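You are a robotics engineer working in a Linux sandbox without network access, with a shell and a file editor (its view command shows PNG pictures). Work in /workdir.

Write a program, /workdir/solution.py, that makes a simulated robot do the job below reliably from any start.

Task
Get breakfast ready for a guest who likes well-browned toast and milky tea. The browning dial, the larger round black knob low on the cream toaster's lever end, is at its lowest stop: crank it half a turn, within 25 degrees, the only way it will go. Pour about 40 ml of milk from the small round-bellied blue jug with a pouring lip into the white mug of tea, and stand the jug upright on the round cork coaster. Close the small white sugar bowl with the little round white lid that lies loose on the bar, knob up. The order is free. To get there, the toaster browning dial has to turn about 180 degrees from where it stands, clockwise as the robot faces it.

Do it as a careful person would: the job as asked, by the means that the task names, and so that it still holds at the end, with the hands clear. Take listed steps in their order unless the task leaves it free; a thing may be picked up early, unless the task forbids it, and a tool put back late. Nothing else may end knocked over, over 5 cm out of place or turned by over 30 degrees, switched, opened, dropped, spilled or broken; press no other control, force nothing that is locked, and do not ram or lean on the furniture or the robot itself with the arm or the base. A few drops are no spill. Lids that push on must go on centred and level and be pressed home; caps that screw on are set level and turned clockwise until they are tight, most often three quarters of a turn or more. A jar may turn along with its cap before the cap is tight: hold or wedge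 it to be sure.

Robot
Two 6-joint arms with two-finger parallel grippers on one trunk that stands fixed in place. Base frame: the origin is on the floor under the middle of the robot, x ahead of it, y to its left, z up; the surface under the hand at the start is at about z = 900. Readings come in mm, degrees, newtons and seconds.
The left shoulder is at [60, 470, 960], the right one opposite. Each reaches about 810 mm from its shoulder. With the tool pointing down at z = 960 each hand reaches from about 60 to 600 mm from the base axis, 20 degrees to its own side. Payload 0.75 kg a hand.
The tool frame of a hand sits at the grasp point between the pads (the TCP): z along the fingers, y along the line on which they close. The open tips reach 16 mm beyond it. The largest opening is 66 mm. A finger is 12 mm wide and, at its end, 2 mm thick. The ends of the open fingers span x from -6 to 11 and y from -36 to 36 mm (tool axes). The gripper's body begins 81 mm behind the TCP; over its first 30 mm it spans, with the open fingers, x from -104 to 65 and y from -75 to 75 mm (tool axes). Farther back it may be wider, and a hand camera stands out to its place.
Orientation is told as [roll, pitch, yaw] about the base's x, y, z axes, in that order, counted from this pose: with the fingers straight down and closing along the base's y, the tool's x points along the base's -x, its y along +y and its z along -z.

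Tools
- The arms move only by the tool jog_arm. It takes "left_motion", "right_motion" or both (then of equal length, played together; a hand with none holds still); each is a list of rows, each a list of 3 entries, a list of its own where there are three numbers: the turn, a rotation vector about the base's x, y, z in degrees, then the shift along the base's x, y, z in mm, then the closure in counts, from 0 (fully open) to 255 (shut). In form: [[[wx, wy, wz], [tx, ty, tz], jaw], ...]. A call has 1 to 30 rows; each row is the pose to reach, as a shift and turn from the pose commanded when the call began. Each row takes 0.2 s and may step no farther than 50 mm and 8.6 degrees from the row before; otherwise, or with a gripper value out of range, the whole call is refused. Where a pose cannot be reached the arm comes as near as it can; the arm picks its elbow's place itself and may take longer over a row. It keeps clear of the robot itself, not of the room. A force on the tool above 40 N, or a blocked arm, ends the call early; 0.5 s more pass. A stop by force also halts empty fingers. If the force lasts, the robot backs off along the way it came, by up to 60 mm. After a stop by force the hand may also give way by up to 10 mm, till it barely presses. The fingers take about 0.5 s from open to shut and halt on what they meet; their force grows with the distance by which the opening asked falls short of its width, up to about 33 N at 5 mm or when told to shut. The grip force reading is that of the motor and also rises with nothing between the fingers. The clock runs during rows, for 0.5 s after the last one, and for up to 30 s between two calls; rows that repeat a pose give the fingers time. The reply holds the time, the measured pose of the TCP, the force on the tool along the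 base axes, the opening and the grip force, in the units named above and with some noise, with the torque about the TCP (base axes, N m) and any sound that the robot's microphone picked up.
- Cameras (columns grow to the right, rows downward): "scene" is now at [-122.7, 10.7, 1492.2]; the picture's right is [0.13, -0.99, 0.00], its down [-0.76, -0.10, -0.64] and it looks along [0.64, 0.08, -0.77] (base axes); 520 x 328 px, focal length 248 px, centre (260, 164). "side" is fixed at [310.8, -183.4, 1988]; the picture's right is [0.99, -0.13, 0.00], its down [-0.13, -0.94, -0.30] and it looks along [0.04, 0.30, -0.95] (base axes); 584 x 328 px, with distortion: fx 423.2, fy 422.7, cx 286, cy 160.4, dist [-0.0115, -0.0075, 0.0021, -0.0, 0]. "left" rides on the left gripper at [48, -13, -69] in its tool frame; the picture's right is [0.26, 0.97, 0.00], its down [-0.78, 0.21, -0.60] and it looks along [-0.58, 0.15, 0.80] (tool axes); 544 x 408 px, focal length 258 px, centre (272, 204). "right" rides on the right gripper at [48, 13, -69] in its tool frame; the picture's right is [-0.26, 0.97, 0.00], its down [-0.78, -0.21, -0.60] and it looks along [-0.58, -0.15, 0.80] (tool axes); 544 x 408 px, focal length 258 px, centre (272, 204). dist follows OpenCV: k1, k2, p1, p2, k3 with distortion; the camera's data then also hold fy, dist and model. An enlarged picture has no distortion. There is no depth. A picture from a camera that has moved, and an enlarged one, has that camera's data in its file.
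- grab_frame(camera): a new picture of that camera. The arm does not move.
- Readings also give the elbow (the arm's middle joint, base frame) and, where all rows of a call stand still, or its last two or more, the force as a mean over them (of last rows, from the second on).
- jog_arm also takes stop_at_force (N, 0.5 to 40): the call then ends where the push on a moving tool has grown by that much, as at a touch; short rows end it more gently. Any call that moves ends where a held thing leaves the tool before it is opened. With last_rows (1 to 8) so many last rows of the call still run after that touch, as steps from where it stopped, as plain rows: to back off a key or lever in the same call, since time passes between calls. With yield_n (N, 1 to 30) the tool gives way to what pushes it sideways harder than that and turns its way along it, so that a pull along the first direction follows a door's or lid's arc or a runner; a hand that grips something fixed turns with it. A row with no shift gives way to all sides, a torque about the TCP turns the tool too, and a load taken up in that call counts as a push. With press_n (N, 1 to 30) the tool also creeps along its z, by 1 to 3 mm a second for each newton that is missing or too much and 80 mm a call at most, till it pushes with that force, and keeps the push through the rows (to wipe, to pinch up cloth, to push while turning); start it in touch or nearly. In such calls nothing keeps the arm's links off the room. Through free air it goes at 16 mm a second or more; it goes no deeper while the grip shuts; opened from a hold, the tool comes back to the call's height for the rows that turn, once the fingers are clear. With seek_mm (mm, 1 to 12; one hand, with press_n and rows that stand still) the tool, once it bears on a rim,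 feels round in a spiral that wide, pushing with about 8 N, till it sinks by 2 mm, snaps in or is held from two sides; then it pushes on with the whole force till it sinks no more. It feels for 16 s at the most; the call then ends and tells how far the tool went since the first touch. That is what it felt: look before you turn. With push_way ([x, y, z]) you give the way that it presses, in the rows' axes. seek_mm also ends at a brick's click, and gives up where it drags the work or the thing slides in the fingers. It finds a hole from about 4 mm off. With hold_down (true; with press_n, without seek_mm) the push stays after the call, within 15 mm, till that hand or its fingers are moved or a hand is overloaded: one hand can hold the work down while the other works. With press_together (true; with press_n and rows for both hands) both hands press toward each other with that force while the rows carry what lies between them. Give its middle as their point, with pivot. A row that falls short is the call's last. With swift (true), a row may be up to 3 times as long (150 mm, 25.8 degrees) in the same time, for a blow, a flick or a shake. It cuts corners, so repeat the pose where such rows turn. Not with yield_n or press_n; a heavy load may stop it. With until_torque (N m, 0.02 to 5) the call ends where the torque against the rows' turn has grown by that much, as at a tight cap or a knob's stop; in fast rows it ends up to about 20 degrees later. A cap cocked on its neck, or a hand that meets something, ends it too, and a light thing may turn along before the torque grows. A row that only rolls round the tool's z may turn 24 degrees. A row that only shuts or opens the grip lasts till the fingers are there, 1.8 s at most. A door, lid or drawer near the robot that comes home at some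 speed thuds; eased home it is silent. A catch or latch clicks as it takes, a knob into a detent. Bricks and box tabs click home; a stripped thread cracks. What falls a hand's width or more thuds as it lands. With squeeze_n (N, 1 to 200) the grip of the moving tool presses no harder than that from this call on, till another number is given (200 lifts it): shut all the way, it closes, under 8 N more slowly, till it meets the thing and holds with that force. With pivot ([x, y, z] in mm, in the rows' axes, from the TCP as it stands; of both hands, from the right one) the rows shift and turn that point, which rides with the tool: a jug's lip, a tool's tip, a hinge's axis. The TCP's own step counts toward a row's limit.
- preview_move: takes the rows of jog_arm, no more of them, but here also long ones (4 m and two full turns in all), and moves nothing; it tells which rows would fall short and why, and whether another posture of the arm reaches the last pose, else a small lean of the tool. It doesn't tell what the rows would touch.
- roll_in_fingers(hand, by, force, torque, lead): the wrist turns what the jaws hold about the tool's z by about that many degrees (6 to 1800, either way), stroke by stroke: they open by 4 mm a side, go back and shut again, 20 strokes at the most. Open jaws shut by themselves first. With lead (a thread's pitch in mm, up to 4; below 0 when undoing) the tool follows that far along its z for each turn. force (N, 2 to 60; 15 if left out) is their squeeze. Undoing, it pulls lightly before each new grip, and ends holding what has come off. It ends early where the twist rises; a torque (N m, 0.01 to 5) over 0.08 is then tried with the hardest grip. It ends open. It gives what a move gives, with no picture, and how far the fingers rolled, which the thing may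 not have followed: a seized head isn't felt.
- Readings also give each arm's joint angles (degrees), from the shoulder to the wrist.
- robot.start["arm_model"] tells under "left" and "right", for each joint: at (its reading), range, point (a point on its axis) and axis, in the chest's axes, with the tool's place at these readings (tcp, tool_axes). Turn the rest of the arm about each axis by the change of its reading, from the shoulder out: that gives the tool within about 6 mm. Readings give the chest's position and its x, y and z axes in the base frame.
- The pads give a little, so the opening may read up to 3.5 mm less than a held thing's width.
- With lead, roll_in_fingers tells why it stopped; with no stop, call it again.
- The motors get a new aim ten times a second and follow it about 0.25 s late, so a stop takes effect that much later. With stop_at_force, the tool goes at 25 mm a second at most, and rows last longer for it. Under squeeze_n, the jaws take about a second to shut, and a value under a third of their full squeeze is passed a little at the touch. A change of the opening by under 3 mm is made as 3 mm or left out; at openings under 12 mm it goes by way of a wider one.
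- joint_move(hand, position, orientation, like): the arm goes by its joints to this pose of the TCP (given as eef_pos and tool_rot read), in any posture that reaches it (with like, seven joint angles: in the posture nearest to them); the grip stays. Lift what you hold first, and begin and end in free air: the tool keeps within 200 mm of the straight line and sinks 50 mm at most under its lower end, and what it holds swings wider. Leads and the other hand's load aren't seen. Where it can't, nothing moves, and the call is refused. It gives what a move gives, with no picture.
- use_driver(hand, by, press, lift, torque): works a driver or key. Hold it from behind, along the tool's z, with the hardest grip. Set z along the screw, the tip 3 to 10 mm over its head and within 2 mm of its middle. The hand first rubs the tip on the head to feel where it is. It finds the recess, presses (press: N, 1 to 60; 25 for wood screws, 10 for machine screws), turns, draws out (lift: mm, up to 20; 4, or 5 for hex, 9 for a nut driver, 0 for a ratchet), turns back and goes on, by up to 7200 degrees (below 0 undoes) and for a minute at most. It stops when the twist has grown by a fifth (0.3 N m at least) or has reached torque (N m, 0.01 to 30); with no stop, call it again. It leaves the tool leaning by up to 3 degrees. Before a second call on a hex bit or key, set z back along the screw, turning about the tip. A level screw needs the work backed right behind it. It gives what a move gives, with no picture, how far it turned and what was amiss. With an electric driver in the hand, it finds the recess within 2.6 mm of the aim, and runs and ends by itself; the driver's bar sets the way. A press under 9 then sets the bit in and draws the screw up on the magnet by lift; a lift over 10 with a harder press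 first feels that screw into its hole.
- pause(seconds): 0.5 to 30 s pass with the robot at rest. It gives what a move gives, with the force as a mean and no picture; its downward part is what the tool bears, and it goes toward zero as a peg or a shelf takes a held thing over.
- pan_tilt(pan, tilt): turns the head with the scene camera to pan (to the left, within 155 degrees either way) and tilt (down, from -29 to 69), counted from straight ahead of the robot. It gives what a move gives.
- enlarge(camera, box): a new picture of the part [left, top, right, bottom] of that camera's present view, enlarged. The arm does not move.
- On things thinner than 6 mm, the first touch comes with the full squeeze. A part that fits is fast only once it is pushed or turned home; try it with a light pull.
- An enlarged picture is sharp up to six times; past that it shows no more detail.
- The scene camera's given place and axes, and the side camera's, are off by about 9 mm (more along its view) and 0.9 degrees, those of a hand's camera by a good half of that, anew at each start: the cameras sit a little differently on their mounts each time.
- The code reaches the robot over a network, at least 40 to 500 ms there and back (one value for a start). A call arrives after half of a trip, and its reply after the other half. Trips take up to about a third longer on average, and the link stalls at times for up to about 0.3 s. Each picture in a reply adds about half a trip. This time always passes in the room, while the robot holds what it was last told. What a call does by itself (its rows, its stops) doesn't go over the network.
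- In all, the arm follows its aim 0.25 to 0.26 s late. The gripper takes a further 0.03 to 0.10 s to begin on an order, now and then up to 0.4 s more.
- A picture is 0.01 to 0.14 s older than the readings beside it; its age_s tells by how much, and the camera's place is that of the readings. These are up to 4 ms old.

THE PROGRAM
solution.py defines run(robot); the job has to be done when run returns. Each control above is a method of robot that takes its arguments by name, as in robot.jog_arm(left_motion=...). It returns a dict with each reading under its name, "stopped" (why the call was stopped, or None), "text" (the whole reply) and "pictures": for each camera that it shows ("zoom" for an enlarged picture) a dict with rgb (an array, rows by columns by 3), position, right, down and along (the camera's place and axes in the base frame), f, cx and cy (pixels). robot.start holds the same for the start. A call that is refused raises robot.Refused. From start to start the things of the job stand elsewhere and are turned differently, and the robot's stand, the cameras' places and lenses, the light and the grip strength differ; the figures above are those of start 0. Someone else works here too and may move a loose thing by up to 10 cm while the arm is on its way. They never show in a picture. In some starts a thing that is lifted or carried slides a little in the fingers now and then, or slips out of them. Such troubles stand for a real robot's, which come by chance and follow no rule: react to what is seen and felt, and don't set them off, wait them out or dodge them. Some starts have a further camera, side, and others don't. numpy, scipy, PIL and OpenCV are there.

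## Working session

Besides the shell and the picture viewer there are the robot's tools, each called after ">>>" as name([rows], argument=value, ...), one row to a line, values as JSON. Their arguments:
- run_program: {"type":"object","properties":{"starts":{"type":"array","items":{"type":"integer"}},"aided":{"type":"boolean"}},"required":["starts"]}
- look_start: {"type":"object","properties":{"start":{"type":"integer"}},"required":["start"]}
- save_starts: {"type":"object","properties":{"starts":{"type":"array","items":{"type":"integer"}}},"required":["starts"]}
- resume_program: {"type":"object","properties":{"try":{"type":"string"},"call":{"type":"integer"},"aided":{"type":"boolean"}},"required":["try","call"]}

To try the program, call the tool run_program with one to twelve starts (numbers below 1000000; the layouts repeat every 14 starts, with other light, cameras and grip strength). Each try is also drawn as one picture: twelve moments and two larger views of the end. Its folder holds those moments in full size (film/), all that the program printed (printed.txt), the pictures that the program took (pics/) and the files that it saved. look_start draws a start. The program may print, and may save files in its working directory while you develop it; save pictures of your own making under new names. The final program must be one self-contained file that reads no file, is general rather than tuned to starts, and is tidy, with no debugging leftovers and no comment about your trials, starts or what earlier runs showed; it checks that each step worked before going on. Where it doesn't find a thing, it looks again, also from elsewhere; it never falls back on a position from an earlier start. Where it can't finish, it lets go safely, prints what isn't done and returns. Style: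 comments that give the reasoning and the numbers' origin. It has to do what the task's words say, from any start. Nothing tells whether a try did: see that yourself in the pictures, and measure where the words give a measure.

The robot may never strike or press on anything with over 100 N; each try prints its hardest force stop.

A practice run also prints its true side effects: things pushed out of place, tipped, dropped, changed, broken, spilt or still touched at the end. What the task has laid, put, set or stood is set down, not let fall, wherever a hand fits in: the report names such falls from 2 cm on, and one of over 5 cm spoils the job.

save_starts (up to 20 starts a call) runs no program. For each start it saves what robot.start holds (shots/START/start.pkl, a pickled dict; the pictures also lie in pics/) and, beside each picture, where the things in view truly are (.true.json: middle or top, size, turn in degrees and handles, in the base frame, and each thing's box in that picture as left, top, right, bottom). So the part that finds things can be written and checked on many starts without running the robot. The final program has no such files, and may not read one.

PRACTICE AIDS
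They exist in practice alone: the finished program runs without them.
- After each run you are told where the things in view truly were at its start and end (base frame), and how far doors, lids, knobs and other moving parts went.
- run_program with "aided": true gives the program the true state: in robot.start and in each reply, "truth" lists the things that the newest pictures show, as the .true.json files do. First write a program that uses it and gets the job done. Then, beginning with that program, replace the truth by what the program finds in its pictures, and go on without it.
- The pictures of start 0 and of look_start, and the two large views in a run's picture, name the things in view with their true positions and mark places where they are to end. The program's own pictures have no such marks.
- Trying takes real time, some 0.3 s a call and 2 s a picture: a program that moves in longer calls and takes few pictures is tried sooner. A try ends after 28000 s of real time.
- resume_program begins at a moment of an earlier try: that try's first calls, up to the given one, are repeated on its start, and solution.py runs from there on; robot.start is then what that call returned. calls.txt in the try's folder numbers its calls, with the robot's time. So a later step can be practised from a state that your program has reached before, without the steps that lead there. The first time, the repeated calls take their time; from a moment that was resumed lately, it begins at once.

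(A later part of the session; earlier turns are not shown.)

View /workdir/runs/012_start5/lift.jpg

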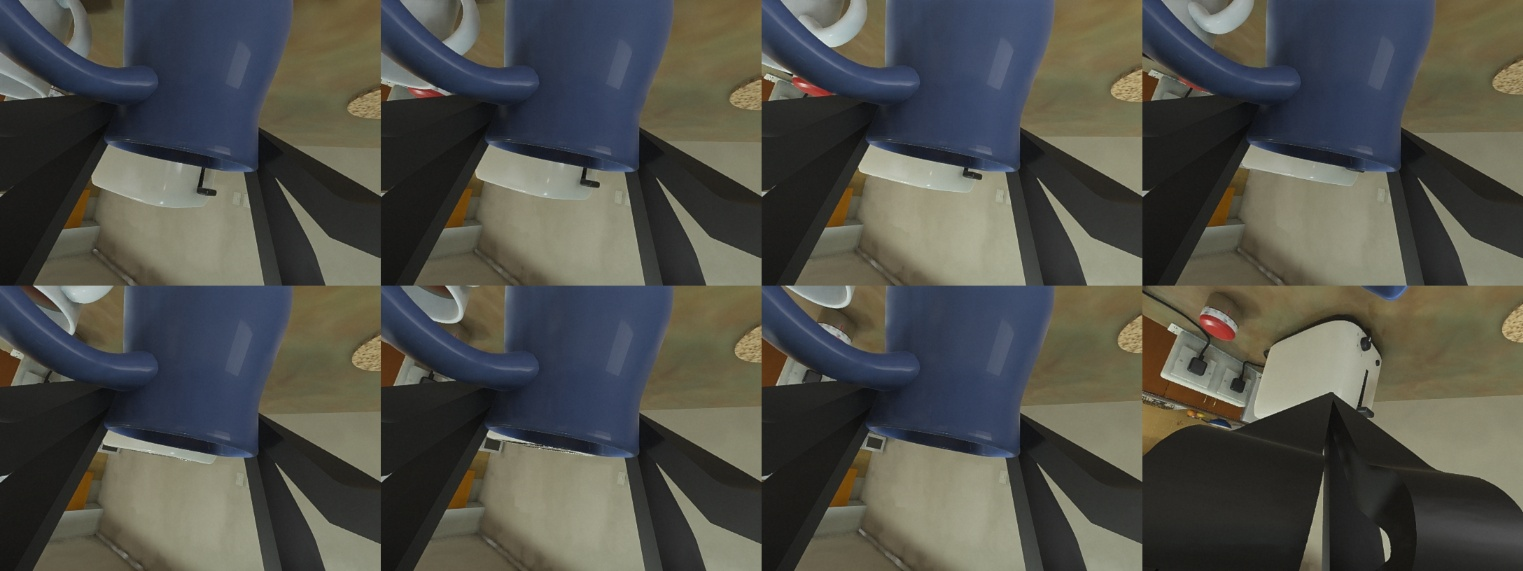

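```bash
cd /workdir && cat src/e_things.py src/f_bar.py
```

```text
# --------------------------------------------------- things and finding them

class Thing:
    """One thing of the job, and where it was last seen.

    blueness: the range of its second tone. Blue glaze gives 0.7 to 1.5, white
    china and the toaster about 0, cork -0.7; the colour cast adds up to 0.3.
    blocks: upright rounded boxes that cover it, as centre x, y, half sizes x, y,
    corner radius and height. spheres: cover it while it is carried. mass: about, in kg.
    """

    def __init__(self, name, shape, blueness, blocks, spheres=(), mass=0, plain=None):
        self.name, self.shape, self.blueness, self.mass = name, shape, blueness, mass
        self.blocks, self.spheres = np.array(blocks, float), np.array(spheres, float)
        self.plain = plain or shape  # without handle and lip, to find it however it is turned
        self.pose, self.seen = None, False
        self.doubt = np.array([3, 3, 0.5, 0.3, 0.3, 2 if plain else 0.7])  # of its pose on the map

    def has_colour(self, picture, pose):
        points, _, _ = picture.outline(self.plain, pose)
        pixels, _ = picture.project(points)
        body = cv2.fillConvexPoly(np.zeros_like(picture.hidden), cv2.convexHull(np.int32(pixels)), 1) > picture.hidden
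        return body.any() and self.blueness[0] < np.median(picture.tones[body, 1]) < self.blueness[1]

    def identify(self, picture, pose, cov):
        """The fit near that pose, with the heading found afresh; None if it isn't this thing."""
        fit = locate(picture, self.plain, pose, cov)
        if self.plain is not self.shape and fit.quality > 0.3:
            angles = np.arange(0, 360, 2.5)
            scores = np.array([evidence(picture, self.shape, fit.pose @ rz(a)) for a in angles])
            cov = cov + spread(0, 0, 0, 0, 0, 8)
            fits = [Fit(picture, self.shape, fit.pose @ rz(a), pose @ rz(a), cov, (3, 2, 1.5, 1, 1))
                    for a in angles[peaks(angles[:, None], scores, 4, 15)]]
            fit = max(fits, key=lambda f: evidence(picture, self.shape, f.pose))
        return fit if fit.quality > 0.55 and fit.seen > 0.35 and self.has_colour(picture, fit.pose) else None

    def candidates(self, picture, height, count=3):
        """The likeliest places in a wide picture, over all of the bar that the arms reach."""
        places, scores = [], []
        offsets = grid(around_zero(72, 4), around_zero(72, 4), [0])
        # The outline hardly changes within a cell of 144 mm.
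        for x, y in grid(np.arange(280, 720, 144), around_zero(580, 144)):
            cell = shift(x, y, height)
            places.append(origin(cell) + offsets)
            scores.append(rate(picture, self.plain, cell, offsets, 3))
        places, scores = np.vstack(places), np.concatenate(scores)
        poses = [shift(*places[i]) for i in peaks(places, scores, 2 * count, 35) if scores[i] > 0.1]
        return [pose for pose in poses if self.has_colour(picture, pose)][:count]


def job_things():
    white, ring = (-0.5, 0.5), [(x, y) for x in (-18, 18) for y in (-18, 18)]
    return [
        Thing("mug", MUG, white, [(0, 0, 0, 0, 39, 95), (55, 0, 13, 0, 8, 85)], plain=Turned(MUG_PROFILE, WHITE)),
        Thing("jug", JUG, (0.4, 3), [(0, 0, 0, 0, 38, 100), (55, 0, 14, 0, 7, 92)], plain=Turned(JUG_PROFILE, BLUE),
              spheres=[(0, 0, 37, 37), (0, 0, 72, 29), (52, 0, 66, 24), (-30, 0, 92, 9)]
              + [(0.8 * x, 0.8 * y, 10, 10) for x, y in ring], mass=0.3),
        Thing("sugar bowl", BOWL, white, [(0, 0, 0, 0, 45, 65)]),
        # The toaster is 170 wide, 270 long and 190 high; its lever stands out 27 at the top.
        Thing("toaster", PANEL, (-0.6, 0.5), [(135, 30, 105, 55, 30, 195), (-12, 30, 10, 12, 5, 172)]),
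        Thing("lid", LID, white, [(0, 0, 0, 0, 39, 18), (0, 0, 0, 0, 10, 36)],
              spheres=[(1.1 * x, 1.1 * y, 11, 11) for x, y in ring], mass=0.05),
        Thing("coaster", COASTER, (-2, -0.15), [(0, 0, 0, 0, 50, 6)])]


class Camera:
    """Wide and close views through one of the robot's cameras."""

    def __init__(self, robot, name, place, doubt):
        """place makes a Picture of a picture's data; doubt is that of a thing's height and lean in it."""
        self.robot, self.name, self.place, self.doubt = robot, name, place, doubt
        self.data = robot.grab_frame(camera=name)["pictures"][name]
        self.whole = place(self.data)

    def enlarged(self, centre, zoom):
        half = self.whole.size / zoom / 2
        centre = np.clip(centre, half, self.whole.size - half)
        box = [int(round(v)) for v in (*(centre - half), *(centre + half))]
        return self.robot.enlarge(camera=self.name, box=box)["pictures"]["zoom"]

    def close_up(self, point, radius=80):
        centre, depth = self.whole.project(point)
        zoom = np.clip(self.whole.size[1] * depth / (2 * radius * self.whole.f), 1, 6)  # 6: sharp up to there
        return self.place(self.enlarged(centre, zoom))

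    @cached_property
    def wide(self):
        """The whole view, with the band that shows the bar pieced together from enlargements."""
        if self.whole.eye[2] < COUNTER + 450:  # from this near, the plain view is fine enough
            return self.whole
        zoom = 2.5
        size = np.int32(self.whole.size * zoom)
        data = {**self.data, **{key: self.data[key] * zoom for key in ("f", "cx", "cy")}}
        data["rgb"] = cv2.resize(self.whole.rgb, tuple(size), interpolation=cv2.INTER_CUBIC)
        row = self.whole.project([450, 0, COUNTER + 40])[0][1]
        for share in (0.2, 0.5, 0.8):
            tile = self.enlarged(np.array([share * self.whole.size[0], row]), zoom)
            k = data["f"] / tile["f"]
            warp = np.array([[k, 0, data["cx"] - k * tile["cx"]], [0, k, data["cy"] - k * tile["cy"]]])
            cv2.warpAffine(np.asarray(tile["rgb"]), warp, tuple(size), data["rgb"], cv2.INTER_LINEAR,
                           cv2.BORDER_TRANSPARENT)
        return self.place(data)


# ------------------------------------------------ the bar: map and ways across

def about(pose, point, cov):
    """The covariance of a pose whose errors are known about another point."""
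    matrix = lever(origin(pose) - point)
    return matrix @ cov @ matrix.T


def apart(one, other):
    return norm((origin(one) - origin(other))[..., :2], axis=-1)


def grounded(pose, eye, height):
    """A fit is least sure along the line of sight: slides it along that line to a known height."""
    ray = origin(pose) - eye
    return standing(shift(*(ray * (height - pose[2, 3]) / ray[2])) @ pose, height)


class Bar:
    """Keeps the map of the things, and takes the hands safely from place to place."""

    GAZES = [(0, 42), (20, 38), (-20, 46)]  # pans and tilts; the first shows all of the bar

    def __init__(self, robot):
        self.robot = robot
        self.arms = [Arm(robot, "left"), Arm(robot, "right")]
        self.things = job_things()
        self.mug, self.jug, self.bowl, self.toaster, self.lid, self.coaster = self.things
        self.head_fix, self.head_doubt = np.eye(4), (12, 0.9)  # as the robot's description gives it
        self.taken_from = None  # where the thing in the fingers stood

    def begin(self):
        for arm in self.arms:
            calibrated = arm.calibrate()
            self.park(arm)
            if not calibrated:  # the fingers now have another background
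                arm.calibrate()
        for pan, tilt in self.GAZES:
            self.robot.pan_tilt(pan=pan, tilt=tilt)
            if self.survey():
                break

    # Looking with the head

    def head_picture(self, data):
        picture = Picture(data, camera_pose(data) @ self.head_fix)
        corners = grid(*[(-0.8, 0.8)] * 3)
        for arm in self.arms:
            centres, radii = arm.spheres(arm.q)
            rest = (6, 7, *range(14, len(radii)))  # the fingers' own shape is finer than their spheres
            picture.hide(np.eye(4), [centres[i] + radii[i] * corners for i in rest])
            picture.hide(arm.pose, finger_parts(arm.width))
            if arm.held:
                arm.held.pose = arm.pose @ arm.grip
        return picture

    def head(self):
        return Camera(self.robot, "scene", self.head_picture, self.head_doubt)

    def screen(self, picture, thing, pose):
        """Masks the things that are held, stand on this one, or between it and the camera."""
        for other in (self.mug, self.jug, self.bowl, self.lid):
            if other is not thing and other.pose is not None:
                nearer = apart(other.pose, picture.pose) < apart(pose, picture.pose) - 30
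                on_top = apart(other.pose, pose) < 60 and other.pose[2, 3] > pose[2, 3] + 3
                if nearer or on_top or any(arm.held is other for arm in self.arms):
                    picture.hide(other.pose, other.shape.parts)
        return picture

    def close_up(self, camera, thing, pose):
        return self.screen(camera.close_up(apply(pose, thing.shape.middle)), thing, pose)

    def inspect(self, camera, thing, pose):
        """The thing's fit in a close-up of that place, or None."""
        height, tilt = camera.doubt
        cov = spread(max(6, height), max(6, height), height, tilt, tilt, 1.5)
        return thing.identify(self.close_up(camera, thing, pose), pose, cov)

    def search(self, camera, thing):
        fits = []
        for pose in thing.candidates(camera.wide, COUNTER):
            fits += filter(None, [self.inspect(camera, thing, pose)])
            if fits and fits[-1].quality > 0.75:  # other things' outlines match far less
                break
        return max(fits, key=Fit.merit, default=None)

    def survey(self):
        """Finds all things, and levels the head camera by their standing on one plane."""
        camera = self.head()
        fits = {thing: fit for thing in self.things if (fit := self.search(camera, thing))}
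        if len(fits) < 3:
            return False
        # The camera's error as a step about its own place, from the heights that it gives.
        given = camera.whole.pose
        slope = np.array([lever(origin(fit.pose) - origin(given))[2] for fit in fits.values()])
        miss = np.array([COUNTER - fit.pose[2, 3] for fit in fits.values()])
        cov = spread(9, 9, 12, 0.9, 0.9, 0.9)
        level = nudge(given, cov @ slope.T @ inv(slope @ cov @ slope.T + 2.0 ** 2 * np.eye(len(fits))) @ miss)
        self.head_fix, self.head_doubt = inv(given) @ level, (2.5, 0.7)
        for thing, fit in fits.items():
            thing.pose, thing.seen = grounded(level @ inv(given) @ fit.pose, origin(level), COUNTER), True
        return True

    def find(self, thing, camera):
        """Looks where the thing was, then all over the bar; tells whether it was seen."""
        fit = thing.pose is not None and self.inspect(camera, thing, standing(thing.pose, thing.pose[2, 3]))
        fit = fit or self.search(camera, thing)
        thing.seen = bool(fit)
        if fit:
            height = COUNTER
            for upper, lower, rise in ((self.jug, self.coaster, COASTER.height), (self.lid, self.bowl, SEAT)):
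                if thing is upper and lower.pose is not None and apart(fit.pose, lower.pose) < 45:
                    height += rise
            thing.pose = grounded(fit.pose, camera.whole.eye, height)
        return thing.seen

    def update(self):
        """Someone may have moved any of the things."""
        camera = self.head()
        for thing in self.things:
            self.find(thing, camera)

    def other_views(self):
        for pan, tilt in self.GAZES[1:] + self.GAZES[:1]:
            self.robot.pan_tilt(pan=pan, tilt=tilt)
            yield self.head()
        for arm in self.arms:  # from above, nothing hides behind another thing
            self.travel(arm, shift(400, 200 * arm.outward, 1180) @ pointing(-20 * arm.outward, 95))
            yield Camera(self.robot, arm.side, arm.placed, (15, 3))
            self.park(arm)

    def need(self, *things):
        """Looks from elsewhere for those of these things that the last look has missed."""
        if not all(thing.seen for thing in things):
            for camera in self.other_views():
                if all([thing.seen or self.find(thing, camera) for thing in things]):
                    break
            self.robot.pan_tilt(pan=self.GAZES[0][0], tilt=self.GAZES[0][1])
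            for arm in self.arms:
                self.park(arm)
        for thing in things:
            if not thing.seen:
                raise Trouble(f"the {thing.name} is not to be seen")

    # Looking with a hand

    def sight(self, arm, thing, share=0.15):
        """Fits the thing in the hand's picture; corrects the arm's error and the thing's place.

        Returns the picture, placed so that it agrees with the map, or None if
        the thing isn't there or less than that share of it shows.
        """
        picture = self.screen(arm.picture(), thing, thing.pose)
        effect = -lever(origin(thing.pose) - origin(arm.pose)) @ arm.effect(arm.q)
        cov = effect @ arm.cov @ effect.T + spread(*thing.doubt)
        fit = locate(picture, thing.shape, thing.pose, cov)
        if fit.quality < 0.45 or fit.seen < share or fit.surprise > 6:
            return None
        relative = inv(arm.pose) @ fit.pose
        arm.learn(fit, effect, cov)
        # What the arm's error doesn't explain is the thing's own.
        middle = apply(arm.pose @ relative, thing.shape.middle)
        thing.pose = standing(arm.pose @ relative, thing.pose[2, 3])
        thing.pose[:2, 3] += (middle - apply(thing.pose, thing.shape.middle))[:2]
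        picture.pose = thing.pose @ inv(fit.pose) @ picture.pose
        return picture

    def expect(self, arm, thing):
        picture = self.sight(arm, thing)
        if not picture:
            raise Trouble(f"the {thing.name} is not where it was")
        return picture

    def check_grip(self, arm):
        """Measures how the held thing sits in the fingers now."""
        picture, expected = arm.picture(), arm.pose @ arm.grip
        for mm, degrees in ((2, 3), (5, 12)):
            cov = about(expected, origin(arm.pose), spread(mm, mm, mm, degrees, degrees, degrees))
            fit = locate(picture, arm.held.shape, expected, cov)
            if fit.quality > 0.5 and arm.width > 10:
                arm.held.pose, arm.grip = fit.pose, inv(arm.pose) @ fit.pose
                return
        raise Trouble(f"the {arm.held.name} is not in the fingers as it was")

    def watch_load(self, arm, camera):
        """Corrects the arm's error by where the head sees the thing in its fingers."""
        arm.refresh()
        expected = arm.pose @ arm.grip
        effect = lever(origin(expected) - origin(arm.pose)) @ arm.effect(arm.q)
        cov = effect @ arm.cov @ effect.T + spread(1.5, 1.5, 1.5, 1, 1, 1)
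        fit = locate(self.close_up(camera, arm.held, expected), arm.held.shape, expected, cov)
        if fit.quality > 0.55 and fit.seen > 0.25 and fit.surprise < 5:
            arm.learn(fit, effect, cov)

    def confirm(self, camera, thing):
        """The head's close-up of a thing that a hand may partly hide; None if too little shows."""
        picture = self.close_up(camera, thing, thing.pose)
        fit = locate(picture, thing.shape, thing.pose, spread(5, 5, 2, 0.7, 0.7, 3))
        if fit.seen < 0.25:
            return None
        if fit.quality < 0.42:
            raise Trouble(f"the {thing.name} is not where it was")
        thing.pose = grounded(fit.pose, picture.eye, thing.pose[2, 3])
        picture.pose = thing.pose @ inv(fit.pose) @ picture.pose
        return picture

    # Keeping clear

    def clearance(self, arm, q, grip=None, load=None, ignore=()):
        """The least distance of hand, forearm and load from the things on the bar."""
        centres, radii = arm.spheres(q, grip, load.spheres if load else ())
        hand = len(HAND_SPHERES)
        least = (centres[..., :hand, 2] - radii[:hand] - COUNTER).min(-1)
        known = [thing for thing in self.things if thing.pose is not None]
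        blocks = [(thing.pose, block) for thing in known if thing not in ignore and thing is not load
                  for block in thing.blocks]
        # Behind the job's things stand kettle, teapot and the like: stay out, or 260 mm above.
        back = max([thing.pose[0, 3] for thing in known] + [450]) + 115
        blocks.append((shift(back, 0, COUNTER), (500, 0, 500, 1500, 0, 260)))
        for pose, (x, y, half_x, half_y, corner, height) in blocks:
            local = (centres - origin(pose)) @ pose[:3, :3]
            aside = norm(np.maximum(abs(local[..., :2] - (x, y)) - (half_x, half_y), 0), axis=-1) - corner
            above = local[..., 2] - height
            distance = np.where((aside > 0) & (above > 0), np.hypot(aside, above), np.maximum(aside, above))
            least = np.minimum(least, (distance - radii).min(-1))
        return least

    def travel(self, arm, goal, bent=1):
        """Goes up, across and down to that tool pose, no higher than it takes to keep clear."""
        start, routes = arm.pose, []
        for height in (0, 1050, 1110, 1160, 1210, 1260):
            first, last = arm.raised(start, height), arm.raised(goal, height)
            up, down = arm.solve(straight(start, first, 12)), arm.solve(straight(last, goal, 12), bent)
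            across = arm.solve(arm.sweep(first, last)) if arm.held else np.linspace(up[-1], down[0], 40)
            path = np.vstack([up, across, down])
            clear = self.clearance(arm, path, arm.grip, arm.held)
            # Only next to its ends may the way be as narrow as they are.
            tool = origin(arm.forward(path))
            wanted = np.minimum.reduce([np.full(len(path), 30)] + [
                clear[end] - 3 + 0.1 * norm(tool - tool[end], axis=1) for end in (0, -1)])
            if abs(np.diff(path, axis=0)).max() < 45:  # no joint has to swing round through its end
                routes.append((min(0, (clear - wanted).min()), -height, up, across, down))
        shortfall, _, up, across, down = max(routes, key=lambda route: route[:2], default=(-99,) * 5)
        if shortfall < -15:
            raise Trouble(f"there is no clear way for the {arm.side} arm")
        if arm.held:
            arm.follow(np.vstack([up, across, down]))
        else:
            arm.follow(up, 30)
            arm.jump(down[0])
            arm.follow(down, 25)

    def park(self, arm):
        """High up and out to the side, where the arm hides nothing from the head."""
        rest = shift(290, 520 * arm.outward, 1215) @ pointing(10 * arm.outward, 70)
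        if norm(origin(arm.pose) - origin(rest)) < 60:
            return
        if any(thing.pose is not None for thing in self.things):
            self.travel(arm, rest)
        else:
            arm.jump(arm.solve(rest, 1))

    # Taking and leaving

    def take(self, arm, thing, tool, way, widths):
        """Grips the thing at the tool pose that `tool()` gives, coming along `way`, and lifts it."""
        def short(distance):
            return shift(*(-distance * unit(way))) @ tool()

        # The first look is from far enough for the arm's whole error.
        self.travel(arm, arm.raised(shift(0, 0, 15) @ short(105), 0))
        for distance in (45, 0):
            self.expect(arm, thing)
            arm.glide(short(distance), 12)
            arm.settle(short(distance))
        self.expect(arm, thing)
        arm.settle(tool())
        arm.set_jaw(SHUT)
        if not widths[0] < arm.width < widths[1]:
            raise Trouble(f"the fingers closed to {arm.width} mm, which doesn't fit the {thing.name}")
        arm.held, arm.grip, self.taken_from = thing, inv(arm.pose) @ thing.pose, thing.pose
        self.check_grip(arm)
        arm.glide(arm.raised(shift(0, 0, 20) @ arm.pose, 0), 8)
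        self.check_grip(arm)

    def leave(self, arm, place):
        """Lowers the held thing from just above that pose, and lets go."""
        arm.settle(shift(0, 0, 12) @ place @ inv(arm.grip), origin(arm.grip))
        arm.touch_down(place @ inv(arm.grip))
        arm.held.pose, arm.held = place, None
        self.withdraw(arm)

    def withdraw(self, arm):
        if arm.jaw == SHUT:
            arm.set_jaw(AJAR if arm.width < 30 else OPEN)
        if self.clearance(arm, arm.q) < 60:
            arm.back_off()
        if arm.jaw != OPEN:
            arm.set_jaw(OPEN)
        self.park(arm)

    def let_go(self):
        """After trouble: what is still held goes back to where it stood, and the hands go clear."""
        for arm in self.arms:
            for _ in range(3):  # the way back may meet trouble of its own
                with suppress(Trouble):
                    if arm.held and arm.width < 10:
                        arm.held.pose, arm.held = standing(arm.pose @ arm.grip, COUNTER), None
                    if arm.held:
                        with suppress(Trouble):
                            self.check_grip(arm)
                        self.travel(arm, shift(0, 0, 25) @ self.taken_from @ inv(arm.grip))
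                        self.leave(arm, self.taken_from)
                    else:
                        self.withdraw(arm)
                    break
```

```bash
cd /workdir && cat src/g_milk.py
```

```text
# -------------------------------------------------------------------- milk

def neck_grip(dip, aside):
    """The tool's pose on the jug: the fingers dip by `dip` and point `aside` degrees off the lip's way.

    The belly (75 mm) is wider than the hand opens, the neck (58 mm) is not. At
    a height of 89 the pads bear on both sides of the waist, so the jug can't swing.
    """
    return shift(0, 0, 89) @ pointing(180 + aside, dip) @ shift(-3, 0, -2)


class Hold:
    """One arm's hold of the jug; grip is the jug's pose in the tool frame."""

    # Dips, and the angles off the lip at which the fingers then pass handle and lip by 3 mm or more.
    ANGLES = [(dip, side * aside) for dip, asides in ((55, (0, 25, 48, 140, 180)), (45, (0, 25, 47, 140, 160)),
                                                      (35, (0, 30, 140, 180)), (25, (0, 22)))
              for aside in asides for side in ((1, -1) if aside % 180 else (1,))]

    def __init__(self, arm, dip, aside, grip=None):
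        self.arm, self.dip, self.aside = arm, dip, aside
        self.grip = inv(neck_grip(dip, aside)) if grip is None else grip
        self.tool = inv(self.grip)
        self.way = pointing(180 + aside, min(dip, 38))[:3, 2]  # just steep enough to pass over the handle


LIP = np.array([-39.0, 0, 100])
BORE = 33.9  # the mug's inner radius where the tea stands
# What the jug can hold (ml) at a tilt, reckoned from its inner profile.
TILTS, HOLDS_ML = np.array([(40, 185), (45, 168), (50, 145), (55, 119), (60, 91), (65, 65), (70, 41), (75, 22),
                            (80, 8), (86, 0)]).T
DRY_TILT = 42  # only a jug that is two thirds full would run at this tilt


def pouring(mug, azimuth, skew, tilt):
    """The jug's pose when tilted toward `azimuth`, with its lip `skew` degrees off that way.

    The lip is 14 mm short of the mug's middle, since the stream runs forward,
    and so high that the jug's shoulder passes the rim by 15 mm.
    """
    height = MUG.height + np.interp(tilt, (30, 40, 50, 60, 70), (68, 49, 36, 26, 22))
    return shift(*origin(mug)) @ rz(azimuth) @ shift(-14, 0, height) @ ry(tilt) @ rz(180 + skew) @ shift(*-LIP)


def tea_level(picture, mug):
    """Height of the tea in the mug: the topmost edge on the far inner wall. None if it doesn't show.

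    Clear tea makes a darker step there and milky tea a paler one, so any change of tone counts.
    """
    heights = np.arange(48, 89, 0.25)
    around = shift(*origin(mug)) @ rz(bearing(origin(mug) - picture.eye) + around_zero(68, 3))
    wall = apply(around, [(BORE, 0, height) for height in heights])
    ray = picture.eye - wall
    at_rim = wall + ray * ((mug[2, 3] + MUG.height - wall[..., 2]) / ray[..., 2])[..., None]
    pixels, _ = picture.project(wall)
    shown = picture.shows(pixels) & (norm((at_rim - origin(mug))[..., :2], axis=-1) < BORE - 2)
    shown = np.logical_and.accumulate(shown[:, ::-1], 1)[:, ::-1]  # in view all the way down from the rim
    tones = picture.sample(pixels)
    change, shown, heights = tones[:, 6:] - tones[:, :-6], shown[:, :-6], heights[3:-3]
    strength = np.array([norm(np.median(change[column, i], 0)) if column.sum() >= 10 else np.nan
                         for i, column in enumerate(shown.T)])
    edges = np.flatnonzero(strength > 0.06)  # the bare wall gives under 0.035, the tea's edge 0.1 to 0.4
    if not len(edges) or edges[-1] < 8 or np.isnan(strength[edges[-1] - 8]):
        return None
    near = slice(edges[-1] - 8, edges[-1] + 4)
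    return heights[near][np.flatnonzero(strength[near] > strength[near].max() / 2)[-1]] - 1  # the edge is 2 mm wide


def effort(ease):
    """What a step with that much room costs in a plan; an easy one costs 1."""
    return 1 + (np.clip(16 - ease, 0, 20) / 6) ** 2 + 30 * (ease < 0) + 1000 * (ease < -4)


class Milk:
    """Pours the milk and stands the jug on the coaster.

    Often no one hold reaches jug, mug and coaster. The jug is then set down on
    the way and taken anew, perhaps by the other hand. Choices are compared by
    their ease: the least room to any limit of the arm or to any thing, in
    degrees or steps of about 2 mm.
    """

    name = "the milk"
    AMOUNT = 40
    CENTRED = 14  # the jug's foot is wholly on the coaster up to 23 mm off its middle

    def __init__(self, bar):
        self.bar, self.jug, self.mug, self.coaster = bar, bar.jug, bar.mug, bar.coaster
        self.holds = [Hold(arm, *angles) for arm in bar.arms for angles in Hold.ANGLES]
        self.first_level, self.poured = None, 0.0
        self.tilt = DRY_TILT  # the steepest so far

    # Planning

    def ease(self, hold, tools, ignore=()):
        q = hold.arm.solve(tools, 1)
        ease = hold.arm.slack(q)
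        fine = ease > -4
        ease[fine] = np.minimum(ease[fine], self.bar.clearance(hold.arm, q[fine], hold.grip, self.jug, ignore) / 1.5)
        return ease

    def effort_at(self, hold, places):
        """Of taking or leaving the jug at each of these poses."""
        moves = (np.eye(4), shift(*(-60 * hold.way)), shift(0, 0, 25))
        ease = self.ease(hold, np.stack([places @ move @ hold.tool for move in moves]), [self.coaster]).min(0)
        return effort(ease) + 0.03 * abs(hold.dip - 45)  # at 45 the hand's camera sees the jug best

    def best_pour(self, hold):
        """Effort, azimuth and skew of the best way to pour with this hold.

        Tilting a little beside the lip turns the fingers outward and so gains
        reach; up to 30 degrees the lip is still the rim's lowest point.
        """
        if abs(hold.aside) > 90:  # from the lip's side the hand would be in the mug's way
            return np.inf, 0, 0
        azimuth, skew = grid(np.arange(0, 360, 10), np.sign(hold.aside) * np.array([0, 10, 20, 28])).T
        jugs = np.stack([pouring(self.mug.pose, azimuth, skew, tilt) for tilt in (DRY_TILT, 55, 68, 82)])
        handle = apply(self.mug.pose, [(46, 0, 78), (58, 0, 77), (68, 0, 66)])
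        centres = apply(jugs, self.jug.spheres[:, :3])
        over_handle = (norm(centres[..., None, :] - handle, axis=-1).min(-1) - self.jug.spheres[:, 3]).min(-1)
        ease = np.minimum(self.ease(hold, jugs @ hold.tool, [self.mug]), over_handle / 1.5 - 1).min(0)
        efforts = effort(ease) + (skew / 18) ** 2 - 0.002 * ease
        best = efforts.argmin()
        return efforts[best], azimuth[best], skew[best]

    def places(self):
        """Poses to set the jug down at: on the coaster, and on bare spots in among the job's things."""
        others = [thing.pose for thing in self.bar.things if thing.pose is not None and thing is not self.jug]
        among = [thing.pose[:2, 3] for thing in self.bar.things if thing.seen and thing is not self.bar.toaster]
        hull = cv2.convexHull(np.float32(among))
        spots = [shift(x, y, COUNTER) for x, y in grid(np.arange(280, 640, 40), around_zero(480, 40))
                 if cv2.pointPolygonTest(hull, (x, y), True) > -10
                 and apart(np.array(others), shift(x, y, 0)).min() > 105]
        spots = [shift(*apply(self.coaster.pose, [0, 0, COASTER.height]))] + spots[::len(spots) // 30 + 1]
        return np.concatenate([spot @ rz(np.arange(0, 360, 15)) for spot in spots])

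    def outlook(self, places):
        """The effort still to come with the jug standing at each place: after the pour, and before it."""
        table = np.array([self.effort_at(hold, places) for hold in self.holds])

        def relayed(efforts):
            for _ in range(2):
                efforts = np.minimum(efforts, (table + (table + efforts).min(1, keepdims=True)).min(0))
            return efforts

        after = relayed(np.where(apart(places, self.coaster.pose) < 1, 0, np.inf))
        if self.enough():
            return after, after
        pours = np.array([self.best_pour(hold)[0] for hold in self.holds])
        return after, relayed((table + (pours + (table + after).min(1))[:, None]).min(0))

    def options(self, hold, places, after, before):
        """With the jug in this hold: the effort of pouring now, and of setting it down first."""
        row = self.effort_at(hold, places)
        return np.inf if self.enough() else self.best_pour(hold)[0] + (row + after).min(), (row + before).min()

    # Measuring

    def enough(self):
        return self.poured > self.AMOUNT - 6

    def measure(self, camera, most=np.inf):
        """Reads from the tea's rise how much is poured; False if the reading fails or can't be true."""
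        picture = self.bar.confirm(camera, self.mug)
        level = picture and tea_level(picture, self.mug.pose)
        if not level:
            return False
        self.first_level = self.first_level or level
        poured = (level - self.first_level) * np.pi * BORE ** 2 / 1000
        plausible = self.poured - 8 < poured < self.poured + most
        if plausible:
            self.poured = poured
        return plausible

    def out_of_view(self, arm, pose, eye):
        """The nearest pose at which hand and jug leave the mug's mouth open to the head camera."""
        offsets = grid(around_zero(125, 25), around_zero(125, 25), [0, 40, 80])
        q = arm.solve(shift(*offsets.T) @ pose)
        centres, radii = arm.spheres(q, arm.grip, self.jug.spheres)
        mouth = apply(self.mug.pose, [0, 0, MUG.height])
        free = (norm(np.cross(centres - mouth, unit(eye - mouth)), axis=-1) - radii).min(-1)
        room = np.minimum(arm.slack(q), self.bar.clearance(arm, q, arm.grip, self.jug) - 15)
        return shift(*offsets[np.argmax(np.minimum(free, 35) - 0.1 * norm(offsets, axis=1) - 999 * (room < 0))]) @ pose

    # Doing

    def next_tilt(self):
        """Aims a little short. Until milk is seen to run, no step can give more than 30 ml."""
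        wanted = 0.85 * (self.AMOUNT - self.poured) if self.poured > 5 else 30
        return max(np.interp(wanted - np.interp(self.tilt, TILTS, HOLDS_ML), -HOLDS_ML, TILTS), self.tilt + 0.7)

    def pour(self, hold):
        bar, arm = self.bar, hold.arm
        _, azimuth, skew = self.best_pour(hold)

        def tool(tilt):
            return pouring(self.mug.pose, azimuth, skew, tilt) @ inv(arm.grip)

        def hover():
            """So high that the jug's foot is above the mug's rim."""
            return arm.raised(tool(DRY_TILT), tool(DRY_TILT)[2, 3] + 35)

        def tip(end, pace):
            tilts = np.linspace(lean(arm.pose @ arm.grip), end, 10)[1:]
            arm.follow(arm.solve(tool(tilts)), pace)

        def rise():
            if lean(arm.pose @ arm.grip) > DRY_TILT + 3:
                tip(DRY_TILT, 15)
            arm.glide(hover(), 10)

        def look(most):
            bar.check_grip(arm)
            camera = bar.head()
            bar.watch_load(arm, camera)
            if not self.measure(camera, most):
                rise()
                bar.travel(arm, self.out_of_view(arm, hover(), camera.whole.eye))
                if not self.measure(bar.head()):
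                    raise Trouble("the tea's level is not to be seen")
                return False
            return True

        # The jug comes upright, with the wrist where it will be for the pour.
        upright = rz(bearing(hover()[:3, 2]) - bearing(hold.tool[:3, 2])) @ hold.tool
        upright = arm.raised(shift(*(arm.wrist(hover()) - arm.wrist(upright))) @ upright, COUNTER + 205)
        bar.travel(arm, upright)
        bar.check_grip(arm)
        bar.watch_load(arm, bar.head())
        try:
            bar.travel(arm, hover())
            in_place = look(8)
            for _ in range(12):
                if self.poured > self.AMOUNT - 3 or self.tilt >= TILTS[-1]:
                    break
                if not in_place:
                    bar.travel(arm, hover())
                    bar.check_grip(arm)
                if lean(arm.pose @ arm.grip) < DRY_TILT + 3:
                    arm.glide(tool(DRY_TILT), 6)
                    arm.settle(tool(DRY_TILT), apply(arm.grip, LIP), 1.5)
                    tip(max(DRY_TILT, self.tilt - 3), 8)
                tilt, before = self.next_tilt(), self.tilt
                tip(tilt, 4)
                self.robot_wait(arm)
                self.tilt = max(lean(arm.pose @ arm.grip), before + 0.5)
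                in_place = look(np.interp(before, TILTS, HOLDS_ML) - np.interp(tilt, TILTS, HOLDS_ML) + 12)
        finally:
            if arm.width > 10:
                if apart(arm.pose @ arm.grip @ shift(*LIP), self.mug.pose) < 30:
                    rise()
                bar.travel(arm, upright)

    def robot_wait(self, arm):
        arm.send([arm.aim] * 8)

    def set_down(self, hold, place):
        bar, arm = self.bar, hold.arm
        on_coaster = apart(place, self.coaster.pose) < 1
        bar.travel(arm, shift(0, 0, 30) @ place @ inv(arm.grip))
        bar.check_grip(arm)
        camera = bar.head()
        bar.watch_load(arm, camera)
        if on_coaster and bar.confirm(camera, self.coaster):
            place[:2, 3] = self.coaster.pose[:2, 3]
        bar.leave(arm, place)

    def lack(self):
        """What is still to be done, by a new look; empty if nothing."""
        self.bar.need(self.jug, self.mug, self.coaster)
        self.measure(self.bar.head())
        if not self.enough() and self.tilt < TILTS[-1]:
            return f"only {max(self.poured, 0):.0f} ml of milk are in the tea"
        return "the jug is not on the coaster" * bool(apart(self.jug.pose, self.coaster.pose) > self.CENTRED)

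    def do(self, allowed=None):
        """Takes the jug once, pours if that is due, and sets it down; if given, only at allowed places."""
        bar, jug, places = self.bar, self.jug, self.places()
        after, before = self.outlook(places)
        if allowed:
            after, before = (np.where(allowed(places), efforts, np.inf) for efforts in (after, before))
        efforts = [self.effort_at(hold, jug.pose[None])[0] for hold in self.holds]
        efforts = [first + min(self.options(hold, places, after, before)) if first < 1000 else np.inf
                   for hold, first in zip(self.holds, efforts)]
        if min(efforts) > 1000:
            raise Trouble("the hands can't bring the jug to both the mug and the coaster")
        hold = self.holds[np.argmin(efforts)]
        bar.take(hold.arm, jug, lambda: jug.pose @ hold.tool, rotate(jug.pose, hold.way), (52, 63))
        hold = Hold(hold.arm, hold.dip, hold.aside, hold.arm.grip)
        now, later = self.options(hold, places, after, before)
        if now < later + 1:
            self.pour(hold)
            bar.check_grip(hold.arm)
            hold = Hold(hold.arm, hold.dip, hold.aside, hold.arm.grip)
        efforts = self.effort_at(hold, places) + (after if now < later + 1 else before)
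        self.set_down(hold, places[efforts.argmin()] if efforts.min() < 1000 else bar.taken_from)
```

```bash
cd /workdir && cat src/h_dial.py src/i_lid.py src/z_run.py; cat tmp/dev.py tmp/watchdog.py
```

```text
# -------------------------------------------------------------------- dial

class Dial:
    """Turns the browning dial in strokes, and reads its white mark after each.

    The dial is only 38 mm above the bar, too low for a level hand. So the fingers
    dip by 30 degrees, the most at which the hand stays clear of the toaster's
    lever, and the hand swings on a cone about the dial's axis.
    """

    name = "the dial"
    GOAL, NEAR_ENOUGH = 180, 8  # the task allows 25
    DIP, GAP = 30, 2.0  # gap: from the fingers' upper corners to the toaster
    ROLLS = np.arange(-30, 36, 5)  # farther round, the hand comes within 10 mm of the bar

    def __init__(self, bar, milk):
        self.bar, self.toaster, self.milk = bar, bar.toaster, milk
        self.mark, self.turned = None, 0.0

    def tool(self, roll, back=0):
        """The way back rises steeply, to lift the wrist over what stands behind it."""
        axis = self.toaster.pose @ shift(0, 0, DIAL_HEIGHT) @ rx(roll)
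        return axis @ shift(-self.GAP - 0.7 * back, 0, 1 + 0.7 * back) @ pointing(0, self.DIP) @ shift(1.1, 0, -16)

    def plan(self):
        """The best free stroke: its first and last roll, the roll to come and go at, the arm and its wrist's bend."""
        plans = []
        for arm in self.bar.arms:
            for bent in (-1, 1):
                q = arm.solve(np.stack([self.tool(self.ROLLS, back) for back in (0, 10, 35, 70)]), bent)
                ease = np.minimum(arm.slack(q) + 3, self.bar.clearance(arm, q, ignore=[self.toaster]))
                for i, j in zip(*np.triu_indices(len(self.ROLLS), 3)):
                    entry = i + ease[:, i:j + 1].min(0).argmax()
                    least = min(ease[:2, i:j + 1].min(), ease[:, entry].min())
                    strokes = np.ceil(self.GOAL / (self.ROLLS[j] - self.ROLLS[i]))
                    if least > 7:
                        plans.append((min(least, 16) - 3 * strokes, *self.ROLLS[[i, j, entry]], arm, bent))
        return plans and max(plans, key=lambda plan: plan[0])[1:]

    def read_mark(self, picture):
        """Follows the white line that runs from 3 to 10 mm out on the dial's face."""
        angles = np.arange(0, 360, 2)
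        face = self.toaster.pose @ shift(-DIAL_DEPTH, 0, DIAL_HEIGHT)
        pixels, _ = picture.project(apply(face @ rx(angles), [(0, 0, r) for r in np.arange(4.5, 9)]))
        light = np.sort(picture.sample(pixels)[..., 0] - 9 * ~picture.shows(pixels), 1)[:, 1:-1].mean(1)
        light = np.maximum(light - np.median(light), 0)
        if light.max() < 0.15:  # even in the hand's shadow it gives 0.4
            raise Trouble("the dial's mark is not to be seen")
        off = wrap(angles - angles[light.argmax()])
        mark = angles[light.argmax()] + np.average(off, weights=light ** 2 * (abs(off) < 25))
        if self.mark is not None:
            self.turned += wrap(mark - self.mark)
        self.mark = mark

    def swing(self, arm, start, end, back, pace):
        if abs(end - start) > 1:
            arm.follow(arm.solve(self.tool(np.linspace(start, end, 13)[1:], back)), pace)

    def lack(self):
        return f"the dial has turned {self.turned:.0f} degrees" * bool(abs(self.GOAL - self.turned) > self.NEAR_ENOUGH)

    def do(self):
        bar = self.bar
        bar.need(self.toaster)
        plan = self.plan()
        if not plan:
            # The hand is 180 wide, and the jug's handle stands 75 off its axis.
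            if not bar.jug.seen or abs(bar.jug.pose[1, 3] - self.toaster.pose[1, 3]) > 180:
                raise Trouble("there is no room for a hand at the dial")
            bar.need(bar.mug, bar.coaster)
            self.milk.do(lambda places: abs(places[:, 1, 3] - self.toaster.pose[1, 3]) > 190)
            return
        first, last, entry, arm, bent = plan
        bar.travel(arm, self.tool(entry, 110), bent)
        arm.set_jaw(AJAR)
        for back in (45, 10):
            bar.expect(arm, self.toaster)
            arm.glide(self.tool(entry, back), 10)
        self.read_mark(bar.expect(arm, self.toaster))
        roll = entry
        for _ in range(16):
            if not self.lack():
                break
            rest = self.GOAL - self.turned
            stroke = rest / np.ceil(abs(rest) / (last - first + 3))
            start = (first + last - stroke) / 2
            self.swing(arm, roll, start, 10, 25)
            bar.expect(arm, self.toaster)
            arm.glide(self.tool(start), 5)
            bar.expect(arm, self.toaster)
            arm.settle(self.tool(start), (0, 0, 12))
            arm.set_jaw(SHUT)
            roll = start + stroke * (arm.width > 12)  # narrower, the fingers have missed the dial
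            self.swing(arm, start, roll, 0, 18)
            arm.set_jaw(AJAR)
            arm.glide(self.tool(roll, 10), 8)
            self.read_mark(bar.expect(arm, self.toaster))
        self.swing(arm, roll, entry, 10, 25)
        bar.withdraw(arm)


# --------------------------------------------------------------------- lid

class Lid:
    """Takes the lid by its knob and sets it into the sugar bowl, whose mouth is 1.4 mm wider all round."""

    name = "the lid"

    def __init__(self, bar):
        self.bar, self.lid, self.bowl = bar, bar.lid, bar.bowl

    def seat(self):
        return shift(*apply(self.bowl.pose, [0, 0, SEAT]))

    def tool(self, azimuth, dip):
        """The knob's widest part, at a height of 30.5, lies 7 mm behind the fingers' ends."""
        return shift(0, 0, 30.5) @ pointing(azimuth, dip) @ shift(-3, 0, -9)

    def best(self, arm, place, dip):
        """Ease and azimuth of the best way for that hand to stand over that place."""
        azimuths = np.arange(-180, 180, 10)
        tools = shift(*origin(place)) @ self.tool(azimuths, dip)
        q = arm.solve(np.stack([tools, tools @ shift(0, 0, -100)]), 1)
        ease = np.minimum(np.minimum(arm.slack(q), 30), self.bar.clearance(arm, q, ignore=[self.lid])).min(0)
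        ease = ease - 0.03 * abs(q[0, :, 3]) - 0.03 * abs(q[0, :, 5])  # the wrist is truest near its middle
        return ease.max(), azimuths[ease.argmax()]

    def plan(self):
        plans = []
        for arm in self.bar.arms:
            for dip in (50, 60, 70, 80):
                (take, first), (leave, second) = (self.best(arm, place, dip) for place in (self.lid.pose, self.seat()))
                plans.append((min(take, leave) - 0.1 * abs(dip - 65), arm, dip, first, second))
        ease, *plan = max(plans, key=lambda plan: plan[0])
        if ease < -3:
            raise Trouble("no hand reaches both the lid and the sugar bowl")
        return plan

    def lack(self):
        """A lid that rests on the rim with its flange stands 3.5 mm too high and leans by 5 degrees."""
        bar = self.bar
        bar.need(self.lid, self.bowl)
        if apart(self.lid.pose, self.bowl.pose) > 45:
            return "the lid is not on the sugar bowl"
        picture = bar.confirm(bar.head(), self.bowl)
        if picture:
            picture.hidden[3:-3, 3:-3], picture.gradients = 0, {}
            fit = locate(bar.screen(picture, self.lid, self.seat()), LID, self.seat(), spread(4, 4, 3, 3, 3, 1))
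            offset = norm(np.cross(fit.step[:3], unit(origin(fit.pose) - picture.eye)))
            print("lid check", fit.quality, offset, lean(fit.pose), fit.step)
            if offset > 2.8 or lean(fit.pose) > 3.5:
                return "the lid lies askew on the sugar bowl"
        return ""

    def do(self):
        bar, lid = self.bar, self.lid
        arm, dip, first, second = self.plan()
        tool = self.tool(first, dip)
        bar.take(arm, lid, lambda: shift(*origin(lid.pose)) @ tool, tool[:3, 2], (12, 24))

        def place():
            return self.seat() @ rz(second + 90 - bearing(inv(arm.grip)[:3, 1]))

        def above(height, aside=0):
            return shift(*rotate(rz(second), [-0.4 * abs(aside), aside, height])) @ place() @ inv(arm.grip)

        # The lid hides what is under it, so the hand first looks at the bowl from beside it.
        sides = arm.solve(np.array([above(25, aside) for aside in (-70, 70)]))
        room = np.minimum(arm.slack(sides), bar.clearance(arm, sides, arm.grip, lid, [self.bowl]))
        bar.travel(arm, arm.true(sides[room.argmax()]))
        bar.check_grip(arm)
        bar.expect(arm, self.bowl)
        arm.glide(above(22), 10)
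        bar.check_grip(arm)
        bar.confirm(bar.head(), self.bowl)
        bar.sight(arm, self.bowl, 0.05)
        bar.leave(arm, place())


# --------------------------------------------------------------- the whole job

def run(robot):
    bar = Bar(robot)
    milk = Milk(bar)
    # The dial comes first, since the coaster often lies in front of it.
    jobs, lacks = [Dial(bar, milk), milk, Lid(bar)], {}
    with suppress(Trouble):
        bar.begin()
    for _ in range(3):  # later rounds check that all still holds, and retry what was blocked
        idle = True
        for job in jobs:
            for _ in range(6):
                try:
                    lacks[job] = f"{job.name} could not be checked"
                    lacks[job] = job.lack()
                    if not lacks[job]:
                        break
                    idle = False
                    job.do()
                except Trouble as trouble:
                    print(f"Trouble with {job.name}: {trouble}.")
                    bar.let_go()
                bar.update()
        if idle:
            break
    undone = [lack for lack in lacks.values() if lack]
    print("Not done: " + "; ".join(undone) + "." if undone else
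          f"Done: dial turned {jobs[0].turned:.0f} degrees, {milk.poured:.0f} ml poured, jug and lid in place.")
import pickle, time, builtins, traceback
np.set_printoptions(suppress=True,linewidth=220,precision=1,legacy='1.25')
LOG=[]; _detail=open('detail.txt','w',buffering=1)
def note(*a): builtins.print(SPY.n if SPY else 0,*a,file=_detail)
def print(*a,**k): builtins.print(SPY.n if SPY else 0,*a,**k); note('>>',*a)
class Spy:
    def __init__(s,r): s.r=r; s.start=r.start; s.Refused=r.Refused; s.n=0; s.t=0; s.real={}
    def __getattr__(s,name):
        def f(**k):
            t0=time.time(); r=getattr(s.r,name)(**k); s.n+=1; s.real[name]=s.real.get(name,0)+time.time()-t0; s.t=r.get('t',s.t)
            if r.get('stopped'): print('STOPPED',r['stopped'])
            if 'heard' in r['text']: note([l for l in r['text'].split('\n') if 'heard' in l])
            LOG.append(('call',s.n,name,k,{a:b for a,b in r.items() if a not in('truth',)})); return r
        return f
SPY=None
_locate=locate
def locate(picture,shape,prior,cov):
    f=_locate(picture,shape,prior,cov)
    name=([k for k in ('JUG','MUG','BOWL','LID','COASTER','PANEL') if globals()[k] is shape]+['plain'])[0]
    LOG.append(('fit',SPY.n,name,dict(f=picture.f,cx=picture.centre[0],cy=picture.centre[1]),picture.pose,np.packbits(picture.hidden),prior,cov,f.pose,f.quality))
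    note('  fit',name,'hand' if picture.f<400 else 'head',sys._getframe(1).f_code.co_name,'q%.2f s%.2f z%.1f'%(f.quality,f.seen,f.surprise),f.step)
    return f
import sys
def spy(cls,name,after,loud=False):
    old=getattr(cls,name)
    def new(self,*a,**k):
        r=old(self,*a,**k); (print if loud else note)(name,*after(self,r,*a,**k)); return r
    setattr(cls,name,new)
spy(Arm,'settle',lambda s,r,pose,point=(0,0,0),w=1:(apply(s.pose,point)-apply(pose,point),step_between(pose,s.pose)[3:]))
spy(Arm,'touch_down',lambda s,r,pose:(step_between(pose,s.pose),))
spy(Arm,'set_jaw',lambda s,r,j:(j,s.width))
spy(Arm,'calibrate',lambda s,r:(r,step_between(s.mount,s.camera)))
spy(Dial,'read_mark',lambda s,r,p:(round(s.mark),round(s.turned)))
spy(Dial,'plan',lambda s,r:(r and (r[:3],r[3].side,r[4]),))
spy(Lid,'plan',lambda s,r:(r[0].side,r[1:]))
spy(Milk,'measure',lambda s,r,*a:(r,s.first_level,'ml %.1f tilt %.1f'%(s.poured,s.tilt)))
_take=Bar.take
def take(self,arm,thing,tool,way,w):
    g=inv(thing.pose)@tool(); print('take',thing.name,arm.side,origin(thing.pose)[:2],'dip',round(lean(g)-90),'aside',round(wrap(bearing(g[:3,2])-180))); _take(self,arm,thing,tool,way,w); note('grip vs plan',step_between(inv(g),arm.grip))
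Bar.take=take
_pour=Milk.pour
def pour(self,hold):
    print('pour',np.array(self.best_pour(hold))); _pour(self,hold); print('poured %.1f tilt %.1f'%(self.poured,self.tilt))
Milk.pour=pour
_tl=tea_level
def tea_level(p,m):
    r=_tl(p,m); LOG.append(('tea',SPY.n,p.pose,np.packbits(p.hidden),m,r)); note('  tea',r); return r
spy(Bar,'travel',lambda s,r,arm,goal,bent=1:(arm.side,step_between(goal,arm.pose),'clear',s.clearance(arm,arm.q,arm.grip,arm.held).round()))
spy(Bar,'update',lambda s,r:[(t.name,t.seen,None if t.pose is None else origin(t.pose)) for t in s.things])
spy(Bar,'begin',lambda s,r:[(t.name,t.seen,None if t.pose is None else origin(t.pose)) for t in s.things])
_run=run
def devrun(robot,body):
    global SPY
    SPY=Spy(robot); t=time.time()
    try: body(SPY)
    finally: pickle.dump(LOG,open('log.pkl','wb')); print('robot t',round(SPY.t),'real',round(time.time()-t),'cpu',round(time.process_time()))
def run(robot): devrun(robot,_run)
import threading as _th, os as _os, sys as _sys, faulthandler as _fh
def _bark():
    print('WATCHDOG: real time limit', flush=True); _fh.dump_traceback(file=_sys.stdout); _os._exit(3)
_w=_th.Timer(3600,_bark); _w.daemon=True; _w.start()
```

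```bash
cd /workdir && ls runs runs/011_start5 runs/012_start5 && cat runs/012_start5/printed.txt | tail -30; tail -40 solution.py; sed -n 85,112p runs/011_start5/calls.txt | cut -c1-220
```

```text
runs:
002_start0
003_start0
004_start1
005_start0
005_start13
005_start2
005_start3
005_start5
006_start3
006_start9
007_start0
007_start2
008_start0
009_start0
009_start2
010_start2
010_start5
011_start0
011_start11
011_start5
011_start9
012_start5

runs/011_start5:
calls.txt
detail.txt
film
film.png
log.pkl
pics
printed.txt
solution.py

runs/012_start5:
calls.txt
film
film.png
lift.jpg
pics
printed.txt
solution.py
0 123.1 [417.7, 174.2, 1029.6] 59.2 24.2 None []
1 124.2 [418.3, 173.3, 1043.2] 59.2 24.3 None []
2 125.4 [417.9, 172.6, 1057.0] 59.2 24.4 None []
3 126.5 [418.2, 171.7, 1070.0] 59.2 24.2 None []
4 127.7 [418.5, 171.1, 1085.9] 59.2 24.1 None []
5 128.8 [418.5, 170.8, 1103.6] 59.2 24.1 None []
6 130.0 [418.2, 171.3, 1121.8] 59.2 24.8 None []
7 132.0 [417.7, 173.6, 1147.2] 0.0 19.1 stopped in row 1 (left hand): the held thing left the tool; the commanded pose is now the measured one ['heard: thud']
import numpy as np, cv2
def run(robot):
    ims=[]
    for i in range(12):
        r=robot.jog_arm(left_motion=[[[0,0,0],[0,0,14],255]])
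        print(i,r['t'],r['left_eef_pos'],r['left_width'],r['left_gripper_force'],r['stopped'],[l for l in r['text'].split('\n') if 'heard' in l])
        ims.append(robot.grab_frame(camera='left')['pictures']['left']['rgb'])
        if r['stopped'] or r['left_width']<20: break
    while len(ims)%4: ims.append(0*ims[0])
    cv2.imwrite('lift.jpg',cv2.resize(np.vstack([np.hstack(ims[i:i+4]) for i in range(0,len(ims),4)]),None,fx=.7,fy=.7)[...,::-1])
85 115.9 s jog_arm
86 116.1 s grab_frame
87 117.2 s jog_arm
88 118.3 s jog_arm
89 119.8 s jog_arm
90 120.0 s grab_frame
91 121.9 s jog_arm
92 122.1 s grab_frame
93 126.4 s jog_arm
94 127.9 s jog_arm
95 129.4 s jog_arm
96 130.4 s jog_arm
97 132.5 s joint_move
98 133.6 s jog_arm
99 133.8 s grab_frame
100 134.1 s enlarge
101 134.9 s enlarge
102 135.3 s enlarge
103 135.6 s enlarge
104 135.8 s enlarge
105 137.3 s enlarge
106 137.7 s enlarge
107 138.1 s enlarge
108 138.4 s enlarge
109 140.0 s enlarge
110 140.3 s enlarge
111 140.6 s enlarge
112 141.0 s enlarge
```

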